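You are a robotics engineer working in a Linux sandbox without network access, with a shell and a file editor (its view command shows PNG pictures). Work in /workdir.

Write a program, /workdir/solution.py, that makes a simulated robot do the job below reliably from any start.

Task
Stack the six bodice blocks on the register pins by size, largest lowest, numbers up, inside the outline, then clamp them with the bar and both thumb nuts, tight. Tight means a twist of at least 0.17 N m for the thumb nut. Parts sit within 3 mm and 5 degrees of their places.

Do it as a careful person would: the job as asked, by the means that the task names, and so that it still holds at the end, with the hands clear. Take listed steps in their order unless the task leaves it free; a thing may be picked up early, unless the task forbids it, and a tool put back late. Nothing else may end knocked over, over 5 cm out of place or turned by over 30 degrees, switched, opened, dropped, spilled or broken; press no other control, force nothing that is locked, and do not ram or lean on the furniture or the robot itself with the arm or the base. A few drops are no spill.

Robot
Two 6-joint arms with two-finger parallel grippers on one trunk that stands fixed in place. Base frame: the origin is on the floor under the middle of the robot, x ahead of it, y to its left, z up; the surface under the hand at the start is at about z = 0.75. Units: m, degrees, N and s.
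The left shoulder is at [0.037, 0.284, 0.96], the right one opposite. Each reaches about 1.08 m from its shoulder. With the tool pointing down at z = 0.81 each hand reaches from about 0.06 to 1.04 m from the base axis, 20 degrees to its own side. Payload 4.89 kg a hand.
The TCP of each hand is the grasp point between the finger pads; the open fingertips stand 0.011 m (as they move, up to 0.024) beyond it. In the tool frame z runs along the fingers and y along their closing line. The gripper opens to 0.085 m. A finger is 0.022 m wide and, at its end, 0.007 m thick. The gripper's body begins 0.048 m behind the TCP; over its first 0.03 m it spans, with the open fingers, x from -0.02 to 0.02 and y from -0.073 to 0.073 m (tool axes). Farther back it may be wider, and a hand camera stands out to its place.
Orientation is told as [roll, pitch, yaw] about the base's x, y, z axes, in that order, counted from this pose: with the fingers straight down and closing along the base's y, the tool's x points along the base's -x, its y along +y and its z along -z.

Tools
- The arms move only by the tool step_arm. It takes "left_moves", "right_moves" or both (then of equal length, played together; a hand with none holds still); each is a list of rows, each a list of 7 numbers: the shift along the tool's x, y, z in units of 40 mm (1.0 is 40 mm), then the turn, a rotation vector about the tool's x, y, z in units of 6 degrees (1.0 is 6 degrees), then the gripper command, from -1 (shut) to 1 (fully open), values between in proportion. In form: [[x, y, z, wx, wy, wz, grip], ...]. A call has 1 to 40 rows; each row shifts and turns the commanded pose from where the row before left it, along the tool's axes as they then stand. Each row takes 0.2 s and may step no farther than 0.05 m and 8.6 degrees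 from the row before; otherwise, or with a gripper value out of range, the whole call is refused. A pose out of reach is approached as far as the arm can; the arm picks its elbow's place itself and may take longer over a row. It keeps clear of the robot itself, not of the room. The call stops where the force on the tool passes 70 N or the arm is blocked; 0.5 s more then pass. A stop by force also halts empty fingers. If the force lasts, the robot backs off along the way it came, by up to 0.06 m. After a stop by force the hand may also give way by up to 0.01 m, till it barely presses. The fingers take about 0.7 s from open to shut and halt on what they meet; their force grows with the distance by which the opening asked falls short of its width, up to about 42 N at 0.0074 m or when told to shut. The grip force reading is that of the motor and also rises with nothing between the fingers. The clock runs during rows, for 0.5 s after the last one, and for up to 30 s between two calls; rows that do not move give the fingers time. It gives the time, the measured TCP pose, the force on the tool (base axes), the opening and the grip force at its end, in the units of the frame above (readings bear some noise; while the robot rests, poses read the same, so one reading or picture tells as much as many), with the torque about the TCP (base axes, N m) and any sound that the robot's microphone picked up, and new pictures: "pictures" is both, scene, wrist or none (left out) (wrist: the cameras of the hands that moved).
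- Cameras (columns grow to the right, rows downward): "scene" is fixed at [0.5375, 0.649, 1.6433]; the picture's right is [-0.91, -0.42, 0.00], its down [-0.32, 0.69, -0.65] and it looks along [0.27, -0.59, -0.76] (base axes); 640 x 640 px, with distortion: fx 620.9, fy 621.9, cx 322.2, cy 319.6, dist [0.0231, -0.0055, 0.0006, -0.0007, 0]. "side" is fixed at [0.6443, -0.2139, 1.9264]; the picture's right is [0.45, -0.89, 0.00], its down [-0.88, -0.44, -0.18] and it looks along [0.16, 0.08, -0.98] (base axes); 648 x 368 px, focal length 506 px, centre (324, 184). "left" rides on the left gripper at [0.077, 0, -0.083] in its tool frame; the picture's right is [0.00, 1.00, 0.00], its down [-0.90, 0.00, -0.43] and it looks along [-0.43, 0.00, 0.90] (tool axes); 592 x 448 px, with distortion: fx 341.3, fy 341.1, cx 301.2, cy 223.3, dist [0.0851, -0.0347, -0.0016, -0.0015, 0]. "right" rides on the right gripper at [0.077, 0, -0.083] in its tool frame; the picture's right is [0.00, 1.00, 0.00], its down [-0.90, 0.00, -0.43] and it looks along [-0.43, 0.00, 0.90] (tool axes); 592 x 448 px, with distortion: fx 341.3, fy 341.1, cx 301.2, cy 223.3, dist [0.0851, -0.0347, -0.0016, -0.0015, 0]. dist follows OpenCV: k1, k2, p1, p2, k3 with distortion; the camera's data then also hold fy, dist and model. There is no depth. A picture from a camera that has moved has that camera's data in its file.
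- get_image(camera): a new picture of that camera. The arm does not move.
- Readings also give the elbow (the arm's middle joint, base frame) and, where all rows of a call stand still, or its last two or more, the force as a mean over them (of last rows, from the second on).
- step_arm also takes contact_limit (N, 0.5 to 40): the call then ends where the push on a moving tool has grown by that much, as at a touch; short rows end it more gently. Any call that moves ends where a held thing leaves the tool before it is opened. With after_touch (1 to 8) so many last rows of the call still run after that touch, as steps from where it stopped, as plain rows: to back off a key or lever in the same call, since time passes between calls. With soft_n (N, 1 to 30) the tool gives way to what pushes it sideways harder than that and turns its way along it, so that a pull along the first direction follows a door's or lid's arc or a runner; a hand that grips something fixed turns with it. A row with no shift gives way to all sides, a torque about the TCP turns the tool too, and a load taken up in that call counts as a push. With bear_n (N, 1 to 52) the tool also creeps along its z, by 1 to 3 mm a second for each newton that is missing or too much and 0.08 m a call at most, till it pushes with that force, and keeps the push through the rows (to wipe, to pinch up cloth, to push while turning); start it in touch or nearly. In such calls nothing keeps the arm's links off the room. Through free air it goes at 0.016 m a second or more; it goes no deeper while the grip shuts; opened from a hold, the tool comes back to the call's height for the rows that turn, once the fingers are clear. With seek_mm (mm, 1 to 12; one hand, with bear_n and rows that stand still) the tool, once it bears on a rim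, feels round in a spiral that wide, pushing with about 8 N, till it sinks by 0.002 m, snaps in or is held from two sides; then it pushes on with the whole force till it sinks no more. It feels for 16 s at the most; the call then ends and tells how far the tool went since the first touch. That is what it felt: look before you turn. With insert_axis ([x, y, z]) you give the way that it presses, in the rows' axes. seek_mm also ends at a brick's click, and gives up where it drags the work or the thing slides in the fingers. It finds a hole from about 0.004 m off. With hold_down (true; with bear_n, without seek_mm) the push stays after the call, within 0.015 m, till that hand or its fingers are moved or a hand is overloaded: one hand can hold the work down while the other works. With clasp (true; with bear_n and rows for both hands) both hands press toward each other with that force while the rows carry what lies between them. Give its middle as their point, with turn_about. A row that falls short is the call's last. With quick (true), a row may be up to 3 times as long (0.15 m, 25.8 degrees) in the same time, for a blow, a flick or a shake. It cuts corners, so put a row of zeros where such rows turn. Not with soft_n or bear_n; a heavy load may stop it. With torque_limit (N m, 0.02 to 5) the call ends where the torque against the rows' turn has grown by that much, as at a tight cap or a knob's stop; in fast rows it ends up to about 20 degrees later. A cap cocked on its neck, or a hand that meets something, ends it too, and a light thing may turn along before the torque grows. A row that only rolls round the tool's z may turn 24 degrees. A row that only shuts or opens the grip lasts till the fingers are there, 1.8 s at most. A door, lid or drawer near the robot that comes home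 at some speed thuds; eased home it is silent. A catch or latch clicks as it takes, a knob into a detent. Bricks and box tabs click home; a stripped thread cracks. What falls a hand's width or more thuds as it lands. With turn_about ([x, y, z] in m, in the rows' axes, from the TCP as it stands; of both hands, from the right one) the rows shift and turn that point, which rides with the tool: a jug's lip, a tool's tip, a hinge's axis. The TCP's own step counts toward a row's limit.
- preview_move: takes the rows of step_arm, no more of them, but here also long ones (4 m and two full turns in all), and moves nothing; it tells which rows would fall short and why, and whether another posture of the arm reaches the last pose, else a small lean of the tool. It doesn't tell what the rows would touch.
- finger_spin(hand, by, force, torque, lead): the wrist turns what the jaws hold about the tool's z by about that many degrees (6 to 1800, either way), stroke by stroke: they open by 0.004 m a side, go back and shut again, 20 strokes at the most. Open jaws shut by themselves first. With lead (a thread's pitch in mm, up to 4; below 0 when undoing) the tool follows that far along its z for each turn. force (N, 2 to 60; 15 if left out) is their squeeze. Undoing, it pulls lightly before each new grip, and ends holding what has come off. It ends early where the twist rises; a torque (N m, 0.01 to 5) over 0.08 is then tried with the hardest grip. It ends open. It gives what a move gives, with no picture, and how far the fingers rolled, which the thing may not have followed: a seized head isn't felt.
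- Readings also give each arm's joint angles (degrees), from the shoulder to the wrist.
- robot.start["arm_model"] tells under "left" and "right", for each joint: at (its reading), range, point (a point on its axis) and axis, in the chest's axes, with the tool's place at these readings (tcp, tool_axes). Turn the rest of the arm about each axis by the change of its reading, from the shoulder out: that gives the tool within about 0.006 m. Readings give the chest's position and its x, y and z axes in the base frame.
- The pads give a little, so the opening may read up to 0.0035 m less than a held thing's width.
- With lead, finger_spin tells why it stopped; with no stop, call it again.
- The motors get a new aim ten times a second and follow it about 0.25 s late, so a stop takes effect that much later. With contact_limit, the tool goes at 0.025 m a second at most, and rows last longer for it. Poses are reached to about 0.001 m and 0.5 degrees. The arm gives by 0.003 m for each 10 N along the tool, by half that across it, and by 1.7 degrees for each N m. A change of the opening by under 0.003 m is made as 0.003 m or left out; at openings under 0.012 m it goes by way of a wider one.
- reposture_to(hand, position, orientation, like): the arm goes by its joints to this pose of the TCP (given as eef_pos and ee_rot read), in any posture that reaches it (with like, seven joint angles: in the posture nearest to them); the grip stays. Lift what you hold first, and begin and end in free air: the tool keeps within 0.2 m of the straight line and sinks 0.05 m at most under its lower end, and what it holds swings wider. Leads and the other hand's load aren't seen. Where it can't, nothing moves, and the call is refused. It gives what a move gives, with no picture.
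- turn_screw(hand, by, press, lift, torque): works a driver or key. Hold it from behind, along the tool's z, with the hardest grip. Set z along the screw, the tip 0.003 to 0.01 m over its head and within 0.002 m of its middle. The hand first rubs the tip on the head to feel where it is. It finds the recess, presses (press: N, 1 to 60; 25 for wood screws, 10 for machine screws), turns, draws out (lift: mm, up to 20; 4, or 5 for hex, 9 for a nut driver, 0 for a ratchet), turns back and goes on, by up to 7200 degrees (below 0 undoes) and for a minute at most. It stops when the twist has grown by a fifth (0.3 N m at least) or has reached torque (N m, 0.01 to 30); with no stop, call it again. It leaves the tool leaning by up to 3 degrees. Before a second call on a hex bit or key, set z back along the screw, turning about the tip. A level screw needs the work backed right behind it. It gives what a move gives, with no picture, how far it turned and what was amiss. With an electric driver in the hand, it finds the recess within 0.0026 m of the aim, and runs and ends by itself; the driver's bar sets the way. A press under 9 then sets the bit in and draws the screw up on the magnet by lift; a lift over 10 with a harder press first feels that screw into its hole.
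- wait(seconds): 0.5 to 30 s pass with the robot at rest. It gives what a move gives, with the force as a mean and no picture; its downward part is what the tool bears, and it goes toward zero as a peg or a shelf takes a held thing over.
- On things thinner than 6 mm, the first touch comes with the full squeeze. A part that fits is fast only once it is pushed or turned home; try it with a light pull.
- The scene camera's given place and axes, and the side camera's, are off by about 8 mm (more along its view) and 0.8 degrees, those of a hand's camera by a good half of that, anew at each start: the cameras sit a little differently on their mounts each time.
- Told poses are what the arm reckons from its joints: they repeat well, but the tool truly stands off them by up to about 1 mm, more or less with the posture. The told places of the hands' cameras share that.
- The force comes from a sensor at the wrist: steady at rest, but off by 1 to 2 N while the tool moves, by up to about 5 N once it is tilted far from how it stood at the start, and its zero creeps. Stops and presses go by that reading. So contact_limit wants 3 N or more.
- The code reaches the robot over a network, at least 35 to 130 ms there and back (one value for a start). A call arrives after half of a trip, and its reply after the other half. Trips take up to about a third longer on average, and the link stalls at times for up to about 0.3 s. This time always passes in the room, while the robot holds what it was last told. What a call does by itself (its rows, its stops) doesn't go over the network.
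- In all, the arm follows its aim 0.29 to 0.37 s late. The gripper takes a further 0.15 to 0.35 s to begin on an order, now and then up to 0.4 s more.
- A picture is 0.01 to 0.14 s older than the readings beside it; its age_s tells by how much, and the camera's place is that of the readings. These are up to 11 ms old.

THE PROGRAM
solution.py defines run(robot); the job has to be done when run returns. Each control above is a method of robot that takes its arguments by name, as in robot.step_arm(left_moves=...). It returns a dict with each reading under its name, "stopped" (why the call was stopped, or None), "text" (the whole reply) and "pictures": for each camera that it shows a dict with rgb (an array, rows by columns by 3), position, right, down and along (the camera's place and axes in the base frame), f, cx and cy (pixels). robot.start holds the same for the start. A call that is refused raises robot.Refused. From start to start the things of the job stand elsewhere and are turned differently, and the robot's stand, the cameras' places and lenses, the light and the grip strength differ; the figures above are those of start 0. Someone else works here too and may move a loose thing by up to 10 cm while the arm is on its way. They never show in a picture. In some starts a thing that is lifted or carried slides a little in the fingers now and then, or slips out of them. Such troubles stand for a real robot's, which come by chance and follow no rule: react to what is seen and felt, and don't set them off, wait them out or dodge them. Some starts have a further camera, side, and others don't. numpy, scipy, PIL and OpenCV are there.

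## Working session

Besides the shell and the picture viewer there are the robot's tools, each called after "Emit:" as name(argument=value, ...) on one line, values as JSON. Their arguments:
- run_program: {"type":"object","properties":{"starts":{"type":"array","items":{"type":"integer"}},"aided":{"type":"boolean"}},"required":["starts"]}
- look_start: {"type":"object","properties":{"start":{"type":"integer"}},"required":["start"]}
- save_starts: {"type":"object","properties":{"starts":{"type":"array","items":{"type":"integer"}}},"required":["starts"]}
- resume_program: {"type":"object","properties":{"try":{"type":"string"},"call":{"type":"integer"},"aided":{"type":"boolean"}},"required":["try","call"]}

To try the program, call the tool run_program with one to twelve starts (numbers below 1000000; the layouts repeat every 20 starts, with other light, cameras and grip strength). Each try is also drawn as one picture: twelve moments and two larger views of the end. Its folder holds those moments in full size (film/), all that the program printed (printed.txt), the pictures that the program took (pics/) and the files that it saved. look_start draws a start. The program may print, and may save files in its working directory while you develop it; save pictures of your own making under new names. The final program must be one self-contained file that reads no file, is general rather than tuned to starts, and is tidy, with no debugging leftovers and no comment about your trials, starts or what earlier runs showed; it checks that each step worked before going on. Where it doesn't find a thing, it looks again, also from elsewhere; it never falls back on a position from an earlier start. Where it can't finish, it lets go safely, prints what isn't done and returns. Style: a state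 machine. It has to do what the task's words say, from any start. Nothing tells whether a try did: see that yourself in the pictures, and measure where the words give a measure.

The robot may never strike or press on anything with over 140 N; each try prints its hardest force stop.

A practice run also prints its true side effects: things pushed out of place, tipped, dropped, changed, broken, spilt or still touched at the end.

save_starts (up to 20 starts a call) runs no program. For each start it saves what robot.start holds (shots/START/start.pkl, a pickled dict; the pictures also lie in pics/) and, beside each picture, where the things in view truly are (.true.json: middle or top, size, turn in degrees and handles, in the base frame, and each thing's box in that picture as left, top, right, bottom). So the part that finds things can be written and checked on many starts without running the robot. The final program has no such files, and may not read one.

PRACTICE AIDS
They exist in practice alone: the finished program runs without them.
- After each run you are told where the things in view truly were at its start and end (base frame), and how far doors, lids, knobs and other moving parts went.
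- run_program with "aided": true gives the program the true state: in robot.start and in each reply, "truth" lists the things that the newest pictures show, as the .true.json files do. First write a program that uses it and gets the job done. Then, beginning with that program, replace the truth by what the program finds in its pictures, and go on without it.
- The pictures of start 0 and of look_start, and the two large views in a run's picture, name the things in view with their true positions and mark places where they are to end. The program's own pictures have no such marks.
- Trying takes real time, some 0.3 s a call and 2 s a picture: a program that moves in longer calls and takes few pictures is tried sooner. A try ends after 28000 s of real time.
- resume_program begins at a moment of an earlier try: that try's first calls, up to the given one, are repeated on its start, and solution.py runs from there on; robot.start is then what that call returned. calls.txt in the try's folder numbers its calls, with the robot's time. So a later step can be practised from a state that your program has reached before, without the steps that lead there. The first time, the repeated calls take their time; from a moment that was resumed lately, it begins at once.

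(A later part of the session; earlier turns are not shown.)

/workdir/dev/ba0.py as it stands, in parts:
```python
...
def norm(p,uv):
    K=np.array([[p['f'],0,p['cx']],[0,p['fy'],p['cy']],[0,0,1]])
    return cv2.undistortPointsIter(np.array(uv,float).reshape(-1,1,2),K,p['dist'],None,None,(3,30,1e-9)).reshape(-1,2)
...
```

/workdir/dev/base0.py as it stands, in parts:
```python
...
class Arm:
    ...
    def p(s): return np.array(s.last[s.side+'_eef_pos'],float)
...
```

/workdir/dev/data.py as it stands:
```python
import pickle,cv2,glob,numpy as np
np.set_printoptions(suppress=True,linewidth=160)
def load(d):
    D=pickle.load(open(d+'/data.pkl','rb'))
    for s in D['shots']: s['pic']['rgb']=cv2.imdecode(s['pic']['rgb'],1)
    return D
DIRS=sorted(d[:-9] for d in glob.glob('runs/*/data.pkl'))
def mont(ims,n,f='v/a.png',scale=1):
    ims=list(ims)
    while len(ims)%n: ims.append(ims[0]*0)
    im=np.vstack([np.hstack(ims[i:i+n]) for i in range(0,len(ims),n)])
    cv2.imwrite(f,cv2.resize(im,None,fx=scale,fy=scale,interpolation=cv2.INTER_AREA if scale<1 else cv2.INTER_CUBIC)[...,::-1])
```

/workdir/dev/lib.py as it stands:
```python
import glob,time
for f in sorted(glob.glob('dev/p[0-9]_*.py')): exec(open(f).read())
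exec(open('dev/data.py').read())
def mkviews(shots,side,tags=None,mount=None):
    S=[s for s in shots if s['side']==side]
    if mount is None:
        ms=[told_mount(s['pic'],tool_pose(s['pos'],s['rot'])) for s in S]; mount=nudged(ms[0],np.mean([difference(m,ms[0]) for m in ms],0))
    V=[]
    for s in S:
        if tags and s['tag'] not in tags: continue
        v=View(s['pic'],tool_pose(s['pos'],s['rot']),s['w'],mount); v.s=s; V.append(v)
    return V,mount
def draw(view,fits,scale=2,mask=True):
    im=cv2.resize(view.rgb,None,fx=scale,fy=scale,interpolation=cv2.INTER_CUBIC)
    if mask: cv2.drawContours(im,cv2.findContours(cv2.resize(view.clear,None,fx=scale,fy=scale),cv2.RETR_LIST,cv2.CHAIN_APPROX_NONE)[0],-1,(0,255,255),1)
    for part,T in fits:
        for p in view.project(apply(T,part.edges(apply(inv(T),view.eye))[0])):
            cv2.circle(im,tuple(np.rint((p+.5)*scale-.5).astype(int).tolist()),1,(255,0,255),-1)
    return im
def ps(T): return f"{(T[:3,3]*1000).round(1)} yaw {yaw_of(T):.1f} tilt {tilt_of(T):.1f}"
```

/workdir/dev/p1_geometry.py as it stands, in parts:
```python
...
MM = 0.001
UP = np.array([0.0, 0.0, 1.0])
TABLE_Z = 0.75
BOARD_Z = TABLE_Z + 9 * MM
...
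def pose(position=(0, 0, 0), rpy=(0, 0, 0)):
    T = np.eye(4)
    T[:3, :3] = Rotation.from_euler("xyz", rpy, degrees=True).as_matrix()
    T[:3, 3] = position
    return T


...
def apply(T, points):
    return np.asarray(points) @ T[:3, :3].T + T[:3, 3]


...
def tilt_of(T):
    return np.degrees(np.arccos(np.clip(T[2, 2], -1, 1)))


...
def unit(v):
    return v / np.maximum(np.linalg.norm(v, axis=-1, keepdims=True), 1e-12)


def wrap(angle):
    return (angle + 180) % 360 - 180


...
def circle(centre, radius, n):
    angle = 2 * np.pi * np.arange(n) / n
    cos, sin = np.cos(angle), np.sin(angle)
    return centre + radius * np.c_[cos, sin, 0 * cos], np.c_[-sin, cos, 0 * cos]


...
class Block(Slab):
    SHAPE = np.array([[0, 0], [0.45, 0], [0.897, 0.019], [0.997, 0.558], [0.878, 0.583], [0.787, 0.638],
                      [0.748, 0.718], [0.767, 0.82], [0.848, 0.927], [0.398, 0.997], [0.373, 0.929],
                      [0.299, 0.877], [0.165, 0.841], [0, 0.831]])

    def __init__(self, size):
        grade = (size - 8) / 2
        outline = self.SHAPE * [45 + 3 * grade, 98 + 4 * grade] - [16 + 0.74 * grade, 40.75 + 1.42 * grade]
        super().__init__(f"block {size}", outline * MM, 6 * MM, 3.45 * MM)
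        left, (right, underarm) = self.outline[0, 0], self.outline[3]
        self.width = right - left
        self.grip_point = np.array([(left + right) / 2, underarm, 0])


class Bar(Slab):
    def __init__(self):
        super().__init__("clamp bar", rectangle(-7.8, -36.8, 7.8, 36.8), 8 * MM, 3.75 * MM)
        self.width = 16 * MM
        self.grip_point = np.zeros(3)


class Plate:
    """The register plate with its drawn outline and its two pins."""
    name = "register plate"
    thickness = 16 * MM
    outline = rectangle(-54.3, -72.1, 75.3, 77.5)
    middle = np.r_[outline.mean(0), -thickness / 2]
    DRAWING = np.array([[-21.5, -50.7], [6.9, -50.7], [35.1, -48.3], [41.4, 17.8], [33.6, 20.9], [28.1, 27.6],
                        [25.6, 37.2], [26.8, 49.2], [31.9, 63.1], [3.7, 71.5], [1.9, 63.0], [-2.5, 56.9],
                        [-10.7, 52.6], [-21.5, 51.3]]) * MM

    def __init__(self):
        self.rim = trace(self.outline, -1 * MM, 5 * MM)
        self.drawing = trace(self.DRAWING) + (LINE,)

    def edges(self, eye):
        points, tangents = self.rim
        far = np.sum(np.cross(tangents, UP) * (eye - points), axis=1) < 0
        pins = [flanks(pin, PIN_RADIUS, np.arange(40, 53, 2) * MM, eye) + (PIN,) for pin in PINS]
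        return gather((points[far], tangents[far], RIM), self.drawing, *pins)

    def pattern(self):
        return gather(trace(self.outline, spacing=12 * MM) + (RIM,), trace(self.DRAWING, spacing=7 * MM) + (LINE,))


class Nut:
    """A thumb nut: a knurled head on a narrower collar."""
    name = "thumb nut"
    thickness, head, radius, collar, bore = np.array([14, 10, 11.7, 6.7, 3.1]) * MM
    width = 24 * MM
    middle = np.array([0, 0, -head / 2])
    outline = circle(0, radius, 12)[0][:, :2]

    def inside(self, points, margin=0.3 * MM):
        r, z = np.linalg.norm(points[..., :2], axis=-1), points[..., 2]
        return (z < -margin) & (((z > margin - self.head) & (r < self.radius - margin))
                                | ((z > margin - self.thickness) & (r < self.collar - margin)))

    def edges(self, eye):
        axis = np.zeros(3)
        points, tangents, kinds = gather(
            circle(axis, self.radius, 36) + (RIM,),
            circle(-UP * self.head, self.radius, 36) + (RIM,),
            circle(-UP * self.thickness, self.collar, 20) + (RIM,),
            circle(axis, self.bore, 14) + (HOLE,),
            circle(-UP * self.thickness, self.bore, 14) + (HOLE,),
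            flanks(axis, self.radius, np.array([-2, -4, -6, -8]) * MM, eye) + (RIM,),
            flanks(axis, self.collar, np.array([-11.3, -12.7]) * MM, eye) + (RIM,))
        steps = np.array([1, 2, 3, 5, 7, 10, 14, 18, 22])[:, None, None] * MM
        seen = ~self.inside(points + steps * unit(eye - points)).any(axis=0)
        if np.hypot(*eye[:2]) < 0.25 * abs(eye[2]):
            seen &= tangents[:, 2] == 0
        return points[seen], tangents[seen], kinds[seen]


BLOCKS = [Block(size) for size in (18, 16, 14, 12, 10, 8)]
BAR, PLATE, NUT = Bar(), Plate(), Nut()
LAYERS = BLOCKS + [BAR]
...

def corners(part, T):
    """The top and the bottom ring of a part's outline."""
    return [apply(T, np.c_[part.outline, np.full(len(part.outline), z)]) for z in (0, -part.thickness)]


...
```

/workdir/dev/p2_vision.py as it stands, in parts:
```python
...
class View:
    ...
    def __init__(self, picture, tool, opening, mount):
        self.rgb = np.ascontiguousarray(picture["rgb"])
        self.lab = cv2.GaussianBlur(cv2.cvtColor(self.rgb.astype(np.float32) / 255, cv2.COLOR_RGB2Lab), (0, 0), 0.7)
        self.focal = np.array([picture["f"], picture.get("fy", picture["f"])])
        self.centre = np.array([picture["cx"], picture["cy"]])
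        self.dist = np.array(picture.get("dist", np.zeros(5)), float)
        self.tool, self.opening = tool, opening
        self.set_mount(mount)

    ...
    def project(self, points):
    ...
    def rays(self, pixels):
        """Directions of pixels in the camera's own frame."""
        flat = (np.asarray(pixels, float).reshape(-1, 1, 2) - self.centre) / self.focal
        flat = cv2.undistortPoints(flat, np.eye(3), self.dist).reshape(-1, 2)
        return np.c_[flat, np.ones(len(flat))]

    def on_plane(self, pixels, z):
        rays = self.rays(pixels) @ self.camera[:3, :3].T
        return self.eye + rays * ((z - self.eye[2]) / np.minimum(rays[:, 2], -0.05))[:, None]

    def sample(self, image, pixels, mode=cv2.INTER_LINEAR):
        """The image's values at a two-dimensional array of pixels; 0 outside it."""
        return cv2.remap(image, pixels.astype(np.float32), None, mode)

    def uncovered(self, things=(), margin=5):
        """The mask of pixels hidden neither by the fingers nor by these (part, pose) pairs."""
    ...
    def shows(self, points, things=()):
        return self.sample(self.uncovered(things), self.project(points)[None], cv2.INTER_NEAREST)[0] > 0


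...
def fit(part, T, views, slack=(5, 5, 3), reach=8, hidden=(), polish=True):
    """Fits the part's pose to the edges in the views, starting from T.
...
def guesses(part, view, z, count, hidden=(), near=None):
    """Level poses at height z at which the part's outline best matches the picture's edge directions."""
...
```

View /workdir/v/a.png

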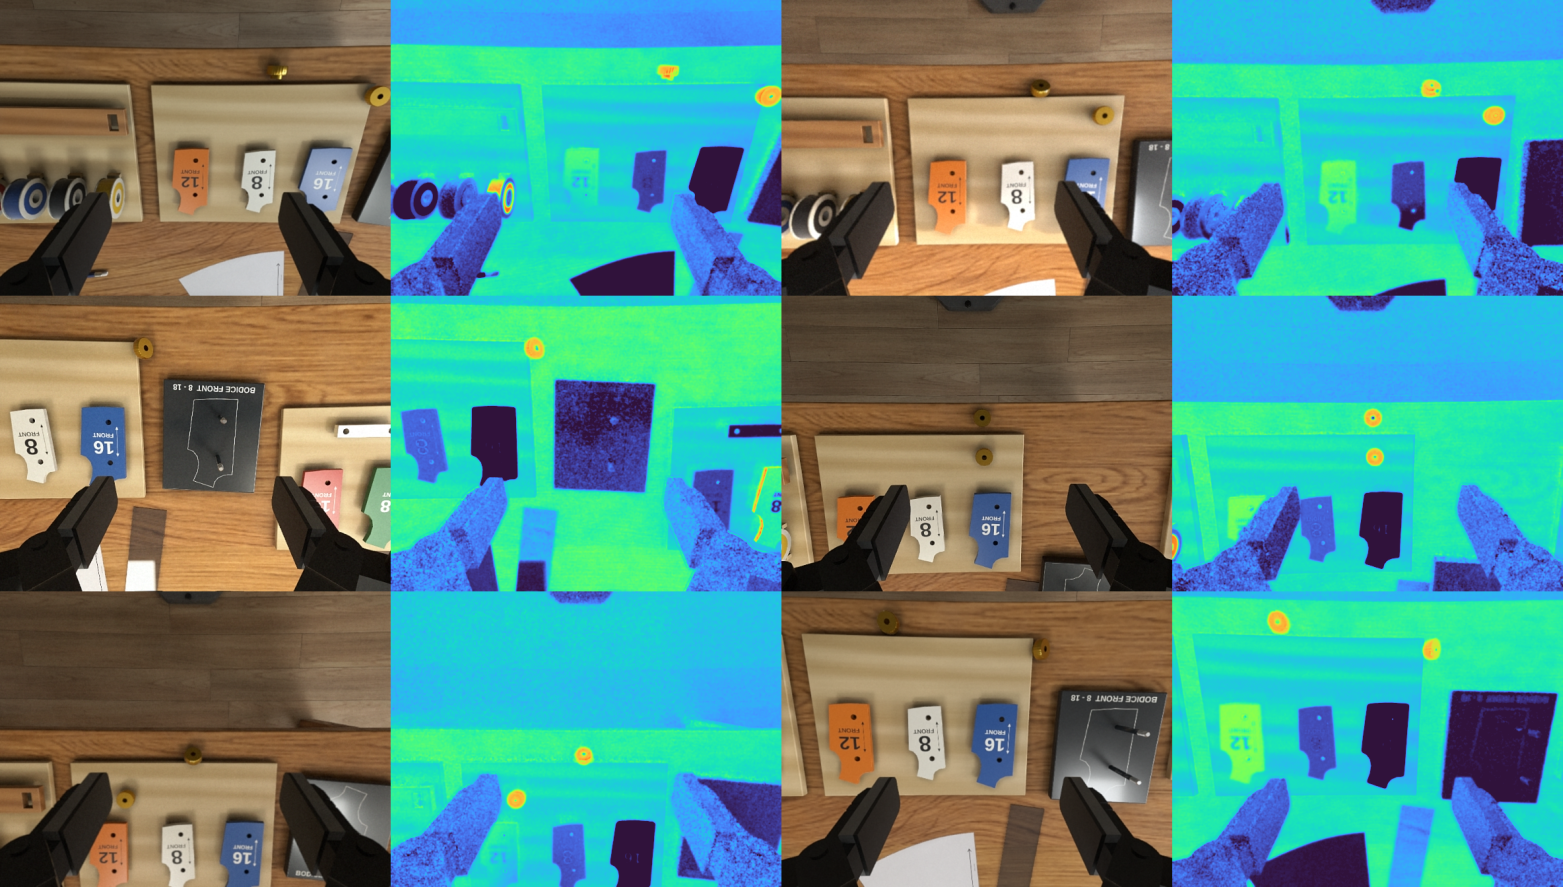

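```bash
cd /workdir; python3 - <<'E'
s=open('dev/p2_vision.py').read()
s=s.replace("""        self.lab = cv2.GaussianBlur(cv2.cvtColor(self.rgb.astype(np.float32) / 255, cv2.COLOR_RGB2Lab), (0, 0), 0.7)
""","""        smooth = cv2.GaussianBlur(self.rgb.astype(np.float32), (0, 0), 0.7)
        red, green, blue = cv2.split(smooth)
        self.brass = np.clip(((green - blue) / (red + 15) - 0.28) / 0.16, 0, 1)
        self.redness = (red - green) / (red + green + 10)
        self.lab = np.dstack([cv2.cvtColor(smooth / 255, cv2.COLOR_RGB2Lab), 15 * self.brass])
""")
s+='''

def colour_fits(part, T, view, hidden=()):
    """False where the face plainly has another colour than this part. Glare may bleach any of them."""
    if part not in BLOCKS:
        return True
    points = apply(T, 0.85 * part.rim[0])
    points = points[view.shows(points, hidden)]
    if len(points) < 10:
        return True
    _, a, b, _ = np.median(view.sample(view.lab, view.project(points)[None])[0], axis=0)
    return np.hypot(a, b) < 22 or (part.hue is not None and abs(wrap(np.degrees(np.arctan2(b, a)) - part.hue)) < 20)


def search(parts, views, hidden=(), near=None):
    """Finds flat parts that lie about level. Where several fit one place, the best fit takes it."""
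    fits = []
    for part, view in itertools.product(parts, views):
        for T in guesses(part, view, part.usual_z, 3, hidden, near):
            found = fit(part, T, [view], (5, 1 if part is PLATE else 6, 0.5), 5, hidden, polish=False)
            if found.in_sight > 0.5 and found.score > 0.5 and colour_fits(part, found.pose, view, hidden):
                fits.append(found)
    chosen = {}
    for found in sorted(fits, key=lambda f: -f.score - 0.3 * f.in_sight):
        taken = any(np.linalg.norm(centre(found.part, found.pose) - centre(*other)) < 0.02 for other in chosen.items())
        if found.part not in chosen and not taken:
            chosen[found.part] = found.pose
    return chosen


def brass_spots(view, hidden=()):
    """Patches of brass that have the size of a nut: (place if it lies on the table, convex outline)."""
    clear = view.uncovered(hidden)
    mask = cv2.morphologyEx((view.brass > 0.6) * clear, cv2.MORPH_OPEN, np.ones((3, 3)))
    mask = cv2.morphologyEx(mask, cv2.MORPH_CLOSE, np.ones((5, 5)))
    spots = []
    for contour in cv2.findContours(mask, cv2.RETR_EXTERNAL, cv2.CHAIN_APPROX_NONE)[0]:
        hull = cv2.convexHull(contour)
        moments = cv2.moments(hull)
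        if moments["m00"] < 80:
            continue
        pixel = np.array([moments["m10"], moments["m01"]]) / moments["m00"]
        place = view.on_plane(pixel, NUT.usual_z)[0]
        across = unit(view.rays(hull[:, 0])) * np.linalg.norm(place - view.eye)
        length = np.linalg.norm(across[:, None] - across, axis=2).max()
        filled = cv2.contourArea(contour) / (np.pi * cv2.minEnclosingCircle(hull)[1] ** 2)
        if 18 * MM < length < 32 * MM and filled > 0.3:
            spots.append((place, hull))
    return spots


def nut_overlap(T, view, hidden=()):
    """How well the outline of a nut at T covers the brass around it in the picture, from 0 to 1."""
    drawn, around = np.zeros((2, *view.clear.shape), np.uint8)
    for radius, depth in ((NUT.radius, NUT.head), (NUT.collar, NUT.thickness)):
        ring = circle(0, radius, 24)[0]
        pixels = view.project(apply(T, np.vstack([ring, ring - depth * UP])))
        cv2.fillConvexPoly(drawn, cv2.convexHull(np.rint(pixels).astype(np.int32)), 1)
    clear = cv2.dilate(drawn, np.ones((17, 17)), dst=around) & view.uncovered(hidden) > 0
    drawn, brass = drawn[clear] > 0, view.brass[clear] > 0.5
    return np.sum(drawn & brass) / max(np.sum(drawn | brass), 1)


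def fit_nut(place, views, hidden=()):
    """The pose of the nut near this place, however it lies, from two or more views. None if there is none."""
    sightings = []
    for view in views:
        spots = [spot for spot, _ in brass_spots(view, hidden) if np.linalg.norm((spot - place)[:2]) < 0.02]
        if spots:
            sightings.append((view.eye, unit(min(spots, key=lambda s: np.linalg.norm(s - place)) - view.eye)))
    if not sightings:
        return None
    across = [np.eye(3) - np.outer(ray, ray) for _, ray in sightings]
    middle = np.linalg.solve(sum(across) + 0.01 * np.outer(UP, UP),
                             sum(a @ eye for a, (eye, _) in zip(across, sightings)) + 0.01 * NUT.usual_z * UP)
    leans = [(0, 0), (180, 0)] + list(itertools.product((25, 50, 75, 100, 130), range(0, 360, 30)))
    fits = [fit(NUT, pose(middle, (0, tilt, bearing)) @ pose(-NUT.middle), views, (4, 4, 20), 5, hidden, False)
            for tilt, bearing in leans]
    fits = [fit(NUT, f.pose, views, (4, 4, 20), 3, hidden) for f in sorted(fits, key=lambda f: -f.score)[:8]]
    for found in fits:
        found.overlap = np.mean([nut_overlap(found.pose, view, hidden) for view in views])
    return max(fits, key=lambda f: f.score + f.overlap)
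'''
open('dev/p2_vision.py','w').write(s)
s=open('dev/p1_geometry.py').read()
s=s.replace('''    def __init__(self, size):
        grade''','''    usual_z = BOARD_Z + 14 * MM

    def __init__(self, size, hue):
        self.hue = hue
        grade''')
s=s.replace('''[0.299, 0.877], [0.165, 0.841], [0, 0.831]])

    usual_z''','''[0.299, 0.877], [0.165, 0.841], [0, 0.831]])
    usual_z''')
s=s.replace('''class Bar(Slab):
''','''class Bar(Slab):
    usual_z = BOARD_Z + 16 * MM

''')
s=s.replace('''    thickness = 16 * MM
''','''    thickness = 16 * MM
    usual_z = TABLE_Z + thickness
''')
s=s.replace('''    width = 24 * MM
''','''    width = 24 * MM
    usual_z = BOARD_Z + 5 * MM
''')
s=s.replace("BLOCKS = [Block(size) for size in (18, 16, 14, 12, 10, 8)]","BLOCKS = [Block(size, hue) for size, hue in ((18, 147), (16, 280), (14, 31), (12, 58), (10, 93), (8, None))]")
s=s.replace('''def corners(part, T):''','''def centre(part, T):
    return apply(T, part.middle)


def corners(part, T):''')
open('dev/p1_geometry.py','w').write(s)
E
cat > dev/t6.py <<'E'
exec(open('dev/lib.py').read())
M=pickle.load(open('dev/mounts.pkl','rb')); ims=[]
for d in DIRS:
    D=load(d); print(d)
    V,m=mkviews(D['shots'],'left',None,M[d,'left'])
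    S=[v for v in V if v.s['tag']=='survey']
    t0=time.time(); W=search([PLATE]+LAYERS,S); out=[]
    for t in D['truth']:
        if t['name']=='bodice block': b=BLOCKS[round((0.118-t['size'][1])/0.004)]
        elif t['name']=='clamp bar': b=BAR
        elif t['name']=='register plate': b=PLATE
        else: continue
        out.append(round(np.linalg.norm((centre(b,W[b])-t['centre'])[:2])*1000,1) if b in W else None)
    print('  search',round(time.time()-t0,1),out)
    print('  spots',[tuple((p[:2]*1000).round().astype(int).tolist()) for v in S for p,_ in brass_spots(v,W.items())])
    for t in D['truth']:
        if t['name']!='thumb nut': continue
        N=[v for v in V if v.s.get('nut',{}).get('centre')==t['centre']]
        t0=time.time(); f=fit_nut(np.array(t['centre']),N,W.items())
        print('  nut',t['centre'],t['tilt'],'->',(apply(f.pose,[0,0,-0.007])*1000).round(1),round(tilt_of(f.pose),1),round(np.degrees(np.arctan2(f.pose[1,2],f.pose[0,2]))),'sup %.2f %.2f ov %.2f'%(f.support,f.holes,f.overlap),round(time.time()-t0,1),'s')
        for v in N:
            c=v.project(centre(NUT,f.pose))*3
            ims.append(cv2.getRectSubPix(draw(v,[(NUT,f.pose)],3),(240,240),(float(c[0]),float(c[1]))))
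mont(ims,6)
E
time python3 dev/t6.py
```

```text
runs/007_start21
  search 6.3 [np.float64(0.7), np.float64(1.4), np.float64(1.2), np.float64(1.3), np.float64(1.2), np.float64(2.4), np.float64(3.6), np.float64(1.6)]
  spots [(706, 92), (706, 93), (706, 96), (677, -24), (710, 98), (679, -24), (710, 101), (679, -25), (708, 101), (678, -25)]
  nut [0.707, 0.095, 0.766] 0 -> [706.8  97.  766.8] 8.7 -52 sup 0.61 0.88 ov 0.83 1.0 s
  nut [0.678, -0.025, 0.762] 90 -> [678.8 -24.3 761.4] 91.9 178 sup 0.64 0.80 ov 0.81 1.0 s
runs/007_start23
  search 6.0 [np.float64(0.5), np.float64(1.2), np.float64(0.3), np.float64(0.7), np.float64(0.1), np.float64(0.6), np.float64(0.3), np.float64(0.6)]
  spots [(618, 16), (618, 17), (582, -59), (618, 21), (582, -61), (617, 21)]
  nut [0.618, 0.018, 0.766] 0 -> [618.6  18.1 765.7] 6.2 -161 sup 0.54 0.73 ov 0.83 1.0 s
  nut [0.584, -0.06, 0.76] 44 -> [584.1 -60.  760.6] 49.0 -180 sup 0.71 0.97 ov 0.80 1.0 s
runs/007_start26
  search 6.4 [np.float64(0.5), np.float64(0.5), np.float64(0.9), np.float64(0.2), np.float64(3.1), np.float64(2.8), np.float64(0.2), np.float64(0.3)]
  spots [(703, 17), (702, 8), (725, -192), (701, 8), (726, -189), (698, 5), (724, -190), (701, 4)]
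  nut [0.702, 0.006, 0.761] 52 -> [701.6   5.6 759.9] 53.6 89 sup 0.74 0.92 ov 0.84 1.0 s
  nut [0.723, -0.188, 0.766] 0 -> [ 722.9 -188.4  765.8] 1.8 38 sup 0.63 0.87 ov 0.87 1.1 s
runs/007_start34
  search 6.6 [np.float64(1.0), np.float64(1.0), np.float64(0.8), np.float64(0.7), np.float64(0.3), np.float64(0.8), np.float64(0.5), np.float64(0.8)]
  spots [(673, 39), (619, 43), (670, 39), (669, 42), (673, 43), (619, 40), (673, 46), (620, 39), (672, 46), (620, 39)]
  nut [0.672, 0.043, 0.766] 0 -> [671.9  42.5 766.4] 2.2 162 sup 0.60 0.81 ov 0.84 1.1 s
  nut [0.62, 0.041, 0.757] 0 -> [619.7  41.  758.1] 7.4 -92 sup 0.65 0.90 ov 0.82 1.1 s
runs/007_start35
  search 5.8 [np.float64(0.2), np.float64(0.5), np.float64(0.3), np.float64(0.4), np.float64(1.5), np.float64(2.6), np.float64(1.3), np.float64(0.4)]
  spots [(683, 34), (688, 36), (740, -59), (686, 34), (743, -59), (682, 33), (744, -55), (683, 32), (743, -56), (684, 33)]
  nut [0.685, 0.033, 0.761] 49 -> [685.1  33.5 760.9] 53.3 -180 sup 0.70 0.88 ov 0.85 1.1 s
  nut [0.741, -0.057, 0.766] 0 -> [740.8 -57.9 766. ] 10.2 59 sup 0.57 0.76 ov 0.85 1.1 s
runs/007_start36
  search 6.5 [np.float64(0.7), np.float64(0.6), np.float64(0.7), np.float64(0.7), np.float64(1.8), np.float64(0.8), np.float64(1.8), np.float64(0.8)]
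  spots [(708, 164), (707, 159), (707, 156), (680, -27), (702, 153), (679, -27), (679, -29), (679, -29)]
  nut [0.707, 0.156, 0.761] 47 -> [707.2 156.4 761.1] 48.6 90 sup 0.73 0.94 ov 0.83 1.0 s
  nut [0.679, -0.028, 0.757] 0 -> [679.3 -28.7 757.6] 5.0 116 sup 0.70 0.94 ov 0.83 1.0 s
real	0m53.191s
user	0m52.661s
sys	0m1.103s
```

View /workdir/v/a.png

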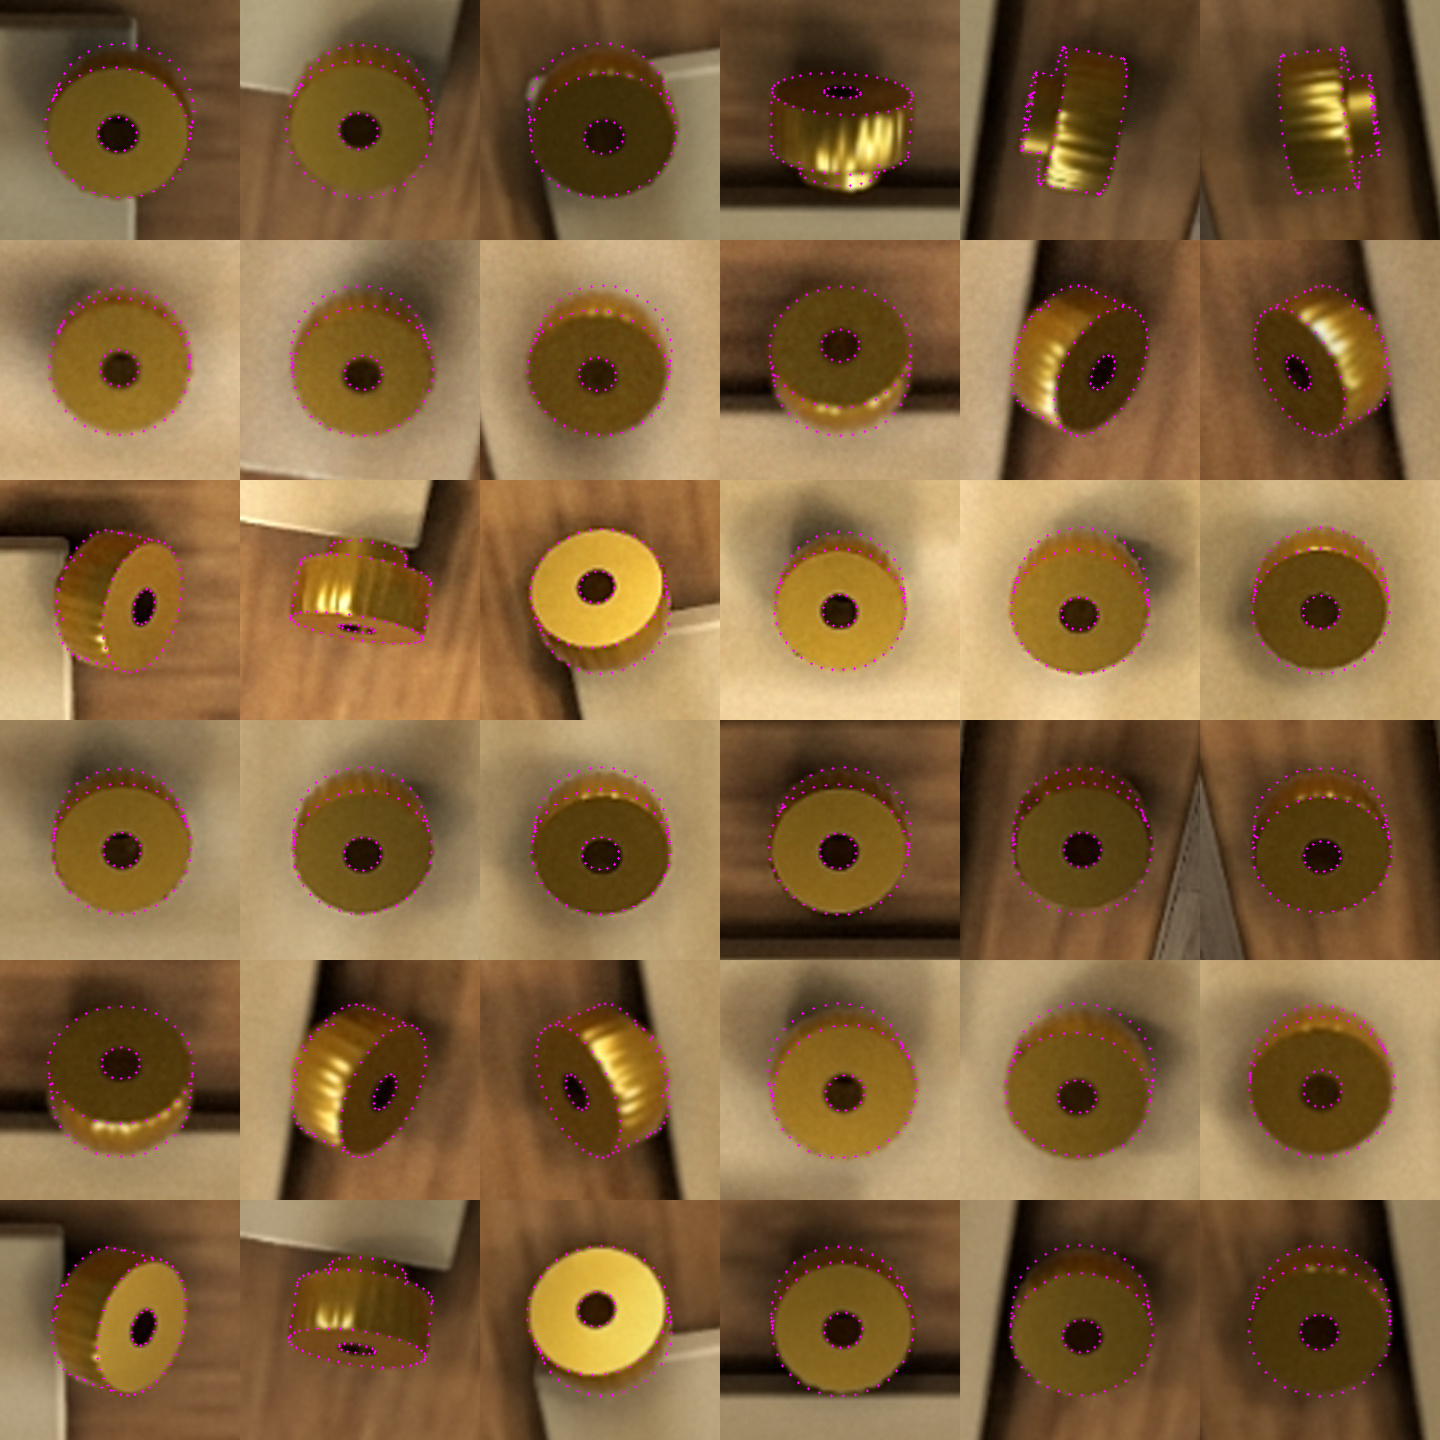

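```bash
cd /workdir; cat > dev/t7.py <<'E'
exec(open('dev/lib.py').read())
M=pickle.load(open('dev/mounts.pkl','rb')); C=[]
for d in DIRS:
    D=load(d)
    V,m=mkviews(D['shots'],'left',['nut'],M[d,'left'])
    for t in D['truth']:
        if t['name']!='thumb nut': continue
        N=[v for v in V if v.s.get('nut',{}).get('centre')==t['centre']]
        f=fit_nut(np.array(t['centre']),N); T=f.pose
        if t['tilt']==0: T=pose(T[:3,3])
        C.append((T,N,t))
def ev():
    F=[fit(NUT,T,N,(4,4,20),3) for T,N,t in C]
    return f"sup {np.mean([f.support for f in F]):.3f} holes {np.mean([f.holes for f in F]):.3f} tilt err {np.sqrt(np.mean([(tilt_of(f.pose)-c[2]['tilt'])**2 for f,c in zip(F,C)])):.1f} ov {np.mean([nut_overlap(f.pose,v) for f,c in zip(F,C) for v in c[1]]):.3f}"
for k,vals,b in (('head',(8,8.5,9,9.5,10),9),('radius',(11.3,11.5,11.7,11.9,12),11.7),('bore',(2.8,3,3.2,3.4),3.1),('collar',(5.5,6,6.5,7),6.5),('thickness',(13.5,14,14.5),14)):
    for x in vals: setattr(NUT,k,x*MM); print(k,x,ev())
    setattr(NUT,k,b*MM)
E
time python3 dev/t7.py
```

```text
head 8 sup 0.667 holes 0.843 tilt err 3.2 ov 0.855
head 8.5 sup 0.664 holes 0.839 tilt err 3.1 ov 0.851
head 9 sup 0.662 holes 0.831 tilt err 3.1 ov 0.847
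head 9.5 sup 0.660 holes 0.827 tilt err 3.0 ov 0.842
head 10 sup 0.652 holes 0.820 tilt err 3.1 ov 0.833
radius 11.3 sup 0.751 holes 0.918 tilt err 1.8 ov 0.880
radius 11.5 sup 0.721 holes 0.885 tilt err 2.3 ov 0.865
radius 11.7 sup 0.662 holes 0.831 tilt err 3.1 ov 0.847
radius 11.9 sup 0.588 holes 0.795 tilt err 3.9 ov 0.830
radius 12 sup 0.554 holes 0.787 tilt err 4.8 ov 0.820
bore 2.8 sup 0.638 holes 0.686 tilt err 2.7 ov 0.849
bore 3 sup 0.658 holes 0.803 tilt err 2.9 ov 0.847
bore 3.2 sup 0.661 holes 0.820 tilt err 3.3 ov 0.848
bore 3.4 sup 0.645 holes 0.709 tilt err 3.2 ov 0.849
collar 5.5 sup 0.648 holes 0.835 tilt err 3.1 ov 0.843
collar 6 sup 0.651 holes 0.834 tilt err 3.1 ov 0.846
collar 6.5 sup 0.660 holes 0.831 tilt err 3.1 ov 0.847
collar 7 sup 0.663 holes 0.832 tilt err 3.1 ov 0.847
thickness 13.5 sup 0.648 holes 0.820 tilt err 3.1 ov 0.845
thickness 14 sup 0.660 holes 0.831 tilt err 3.1 ov 0.847
thickness 14.5 sup 0.664 holes 0.835 tilt err 3.0 ov 0.845
real	0m16.532s
user	0m16.256s
sys	0m0.301s
```

```bash
cd /workdir; cat dev/mont.py; python3 dev/mont.py runs/006_start0/shots.pkl "[8,10,11,12,15,16]"; python3 - <<'E'
import pickle,numpy as np
for i in range(0,20,3):
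    s=pickle.load(open(f'/workdir/shots/{i}/start.pkl','rb'))
    print(s['chest position'],s['chest axes'][0],s['left_eef_pos'],s['right_eef_pos'],s['left_ee_rot'])
print(s['arm_model']['left'])
E
```

```text
import sys,pickle,cv2,numpy as np
S=pickle.load(open(sys.argv[1],'rb')); sel=eval(sys.argv[2]) if len(sys.argv)>2 else range(len(S))
ims=[]
for i in sel:
    im=S[i]['pic']['rgb'][...,::-1].copy(); cv2.putText(im,f"{i} {S[i]['tag']}",(5,20),0,0.7,(255,0,255),2); ims.append(im)
while len(ims)%3: ims.append(ims[0]*0)
cv2.imwrite('v/a.png',np.vstack([np.hstack(ims[i:i+3]) for i in range(0,len(ims),3)]))
[-0.0, -0.0001, 0.9598] [1.0, -0.0002, 0.0] [0.5222, 0.2043, 1.06] [0.6315, -0.2593, 1.0803] [0.0, 0.0, 0.0]
[-0.0, 0.0001, 0.9601] [1.0, -0.0002, 0.0] [0.6254, 0.2087, 1.0751] [0.6204, -0.267, 1.0735] [0.0, 0.0, 0.0]
[-0.0001, -0.0001, 0.9602] [1.0, -0.0002, 0.0] [0.5277, 0.1892, 1.0726] [0.5054, -0.2423, 1.0817] [0.1, -0.1, 0.0]
[0.0001, -0.0001, 0.9598] [1.0, -0.0002, 0.0] [0.6243, 0.3067, 1.0679] [0.6377, -0.2351, 0.9965] [0.0, 0.0, -0.1]
[0.0001, 0.0001, 0.9599] [1.0, -0.0002, 0.0] [0.6336, 0.3341, 1.0823] [0.6897, -0.2523, 1.0148] [0.0, 0.0, 0.0]
[0.0001, -0.0, 0.9601] [1.0, -0.0002, 0.0] [0.5285, 0.3399, 1.0843] [0.6105, -0.2481, 1.0579] [0.0, 0.0, 0.0]
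[0.0001, -0.0, 0.96] [1.0, -0.0002, 0.0] [0.5924, 0.2252, 1.0764] [0.6872, -0.2944, 1.0095] [0.0, 0.0, 0.0]
{'at': [6.41, 8.61, 0.0, 90.45, 99.08, 90.01, 6.45], 'range': [[-170.0, 170.0], [-95.0, 112.0], [0.0, 0.0], [2.0, 164.0], [-66.0, 273.0], [-170.0, 170.0], [-175.0, 175.0]], 'point': [[0.06, 0.42, 0.0], [0.0446, 0.2829, 0.0], [0.0446, 0.2829, 0.0], [0.1224, 0.4059, 0.4202], [0.5071, 0.3627, 0.3585], [0.4929, 0.2365, 0.3585], [0.5923, 0.2254, 0.2585]], 'axis': [[0.0, 0.0, -1.0], [0.1117, 0.9937, 0.0], [0.0, 0.0, 0.0], [0.1117, 0.9937, 0.0], [-0.1117, -0.9937, 0.0], [0.9937, -0.1117, 0.0003], [-0.0003, -0.0001, 1.0]], 'slides': [False, False, False, False, False, False, False], 'tcp': [0.5924, 0.2254, 0.1165], 'tool_axes': [[-1.0, -0.0007, -0.0003], [-0.0007, 1.0, 0.0001], [0.0003, 0.0001, -1.0]]}
```

View /workdir/v/a.png

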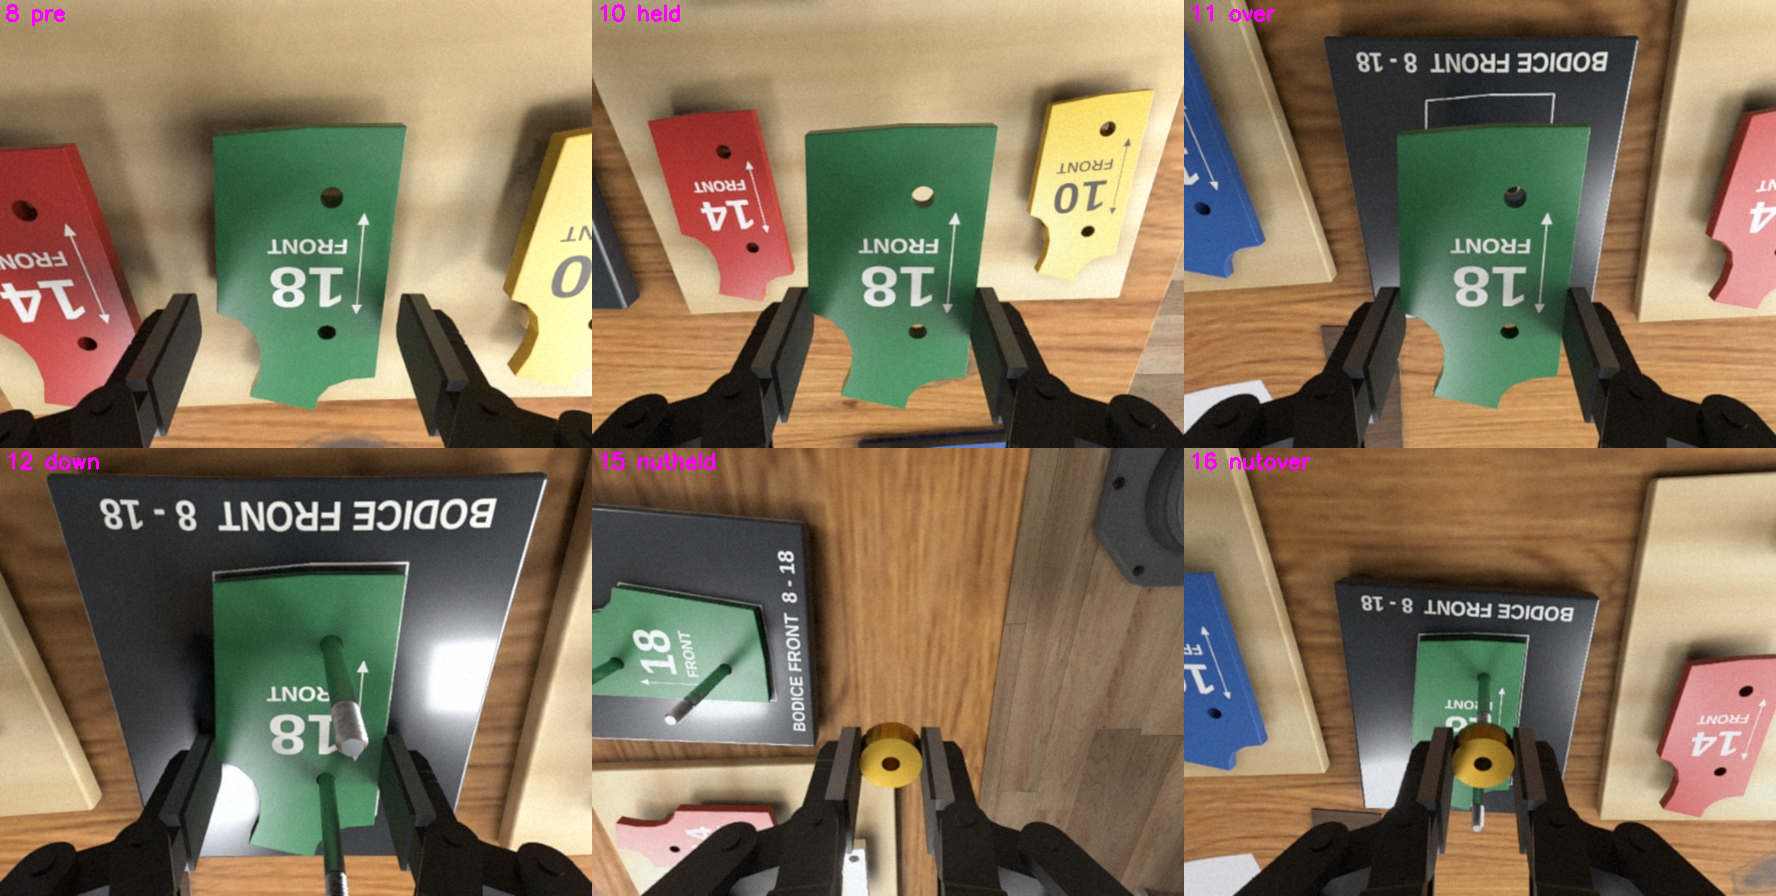

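```bash
cd /workdir; sed -i "s/^for k,vals,b in .*/NUT.head=9*MM\nfor k,vals,b in (('radius',(10.8,11,11.1,11.2,11.3),11.15),('head',(8,8.5,9,9.5,10),9),('bore',(2.9,3,3.1,3.2),3.05),('collar',(6.5,7,7.5),7)):/" dev/t7.py; python3 dev/t7.py
```

```text
radius 10.8 sup 0.609 holes 0.910 tilt err 2.0 ov 0.895
radius 11 sup 0.700 holes 0.916 tilt err 1.5 ov 0.896
radius 11.1 sup 0.732 holes 0.918 tilt err 1.7 ov 0.893
radius 11.2 sup 0.751 holes 0.920 tilt err 1.6 ov 0.887
radius 11.3 sup 0.751 holes 0.918 tilt err 1.8 ov 0.880
head 8 sup 0.725 holes 0.919 tilt err 1.6 ov 0.896
head 8.5 sup 0.735 holes 0.920 tilt err 1.7 ov 0.893
head 9 sup 0.742 holes 0.919 tilt err 1.7 ov 0.890
head 9.5 sup 0.753 holes 0.912 tilt err 1.7 ov 0.885
head 10 sup 0.751 holes 0.911 tilt err 1.7 ov 0.878
bore 2.9 sup 0.731 holes 0.855 tilt err 1.7 ov 0.890
bore 3 sup 0.739 holes 0.906 tilt err 1.7 ov 0.890
bore 3.1 sup 0.742 holes 0.919 tilt err 1.7 ov 0.890
bore 3.2 sup 0.738 holes 0.894 tilt err 1.7 ov 0.890
collar 6.5 sup 0.739 holes 0.917 tilt err 1.7 ov 0.890
collar 7 sup 0.744 holes 0.918 tilt err 1.7 ov 0.890
collar 7.5 sup 0.743 holes 0.918 tilt err 1.7 ov 0.888
```

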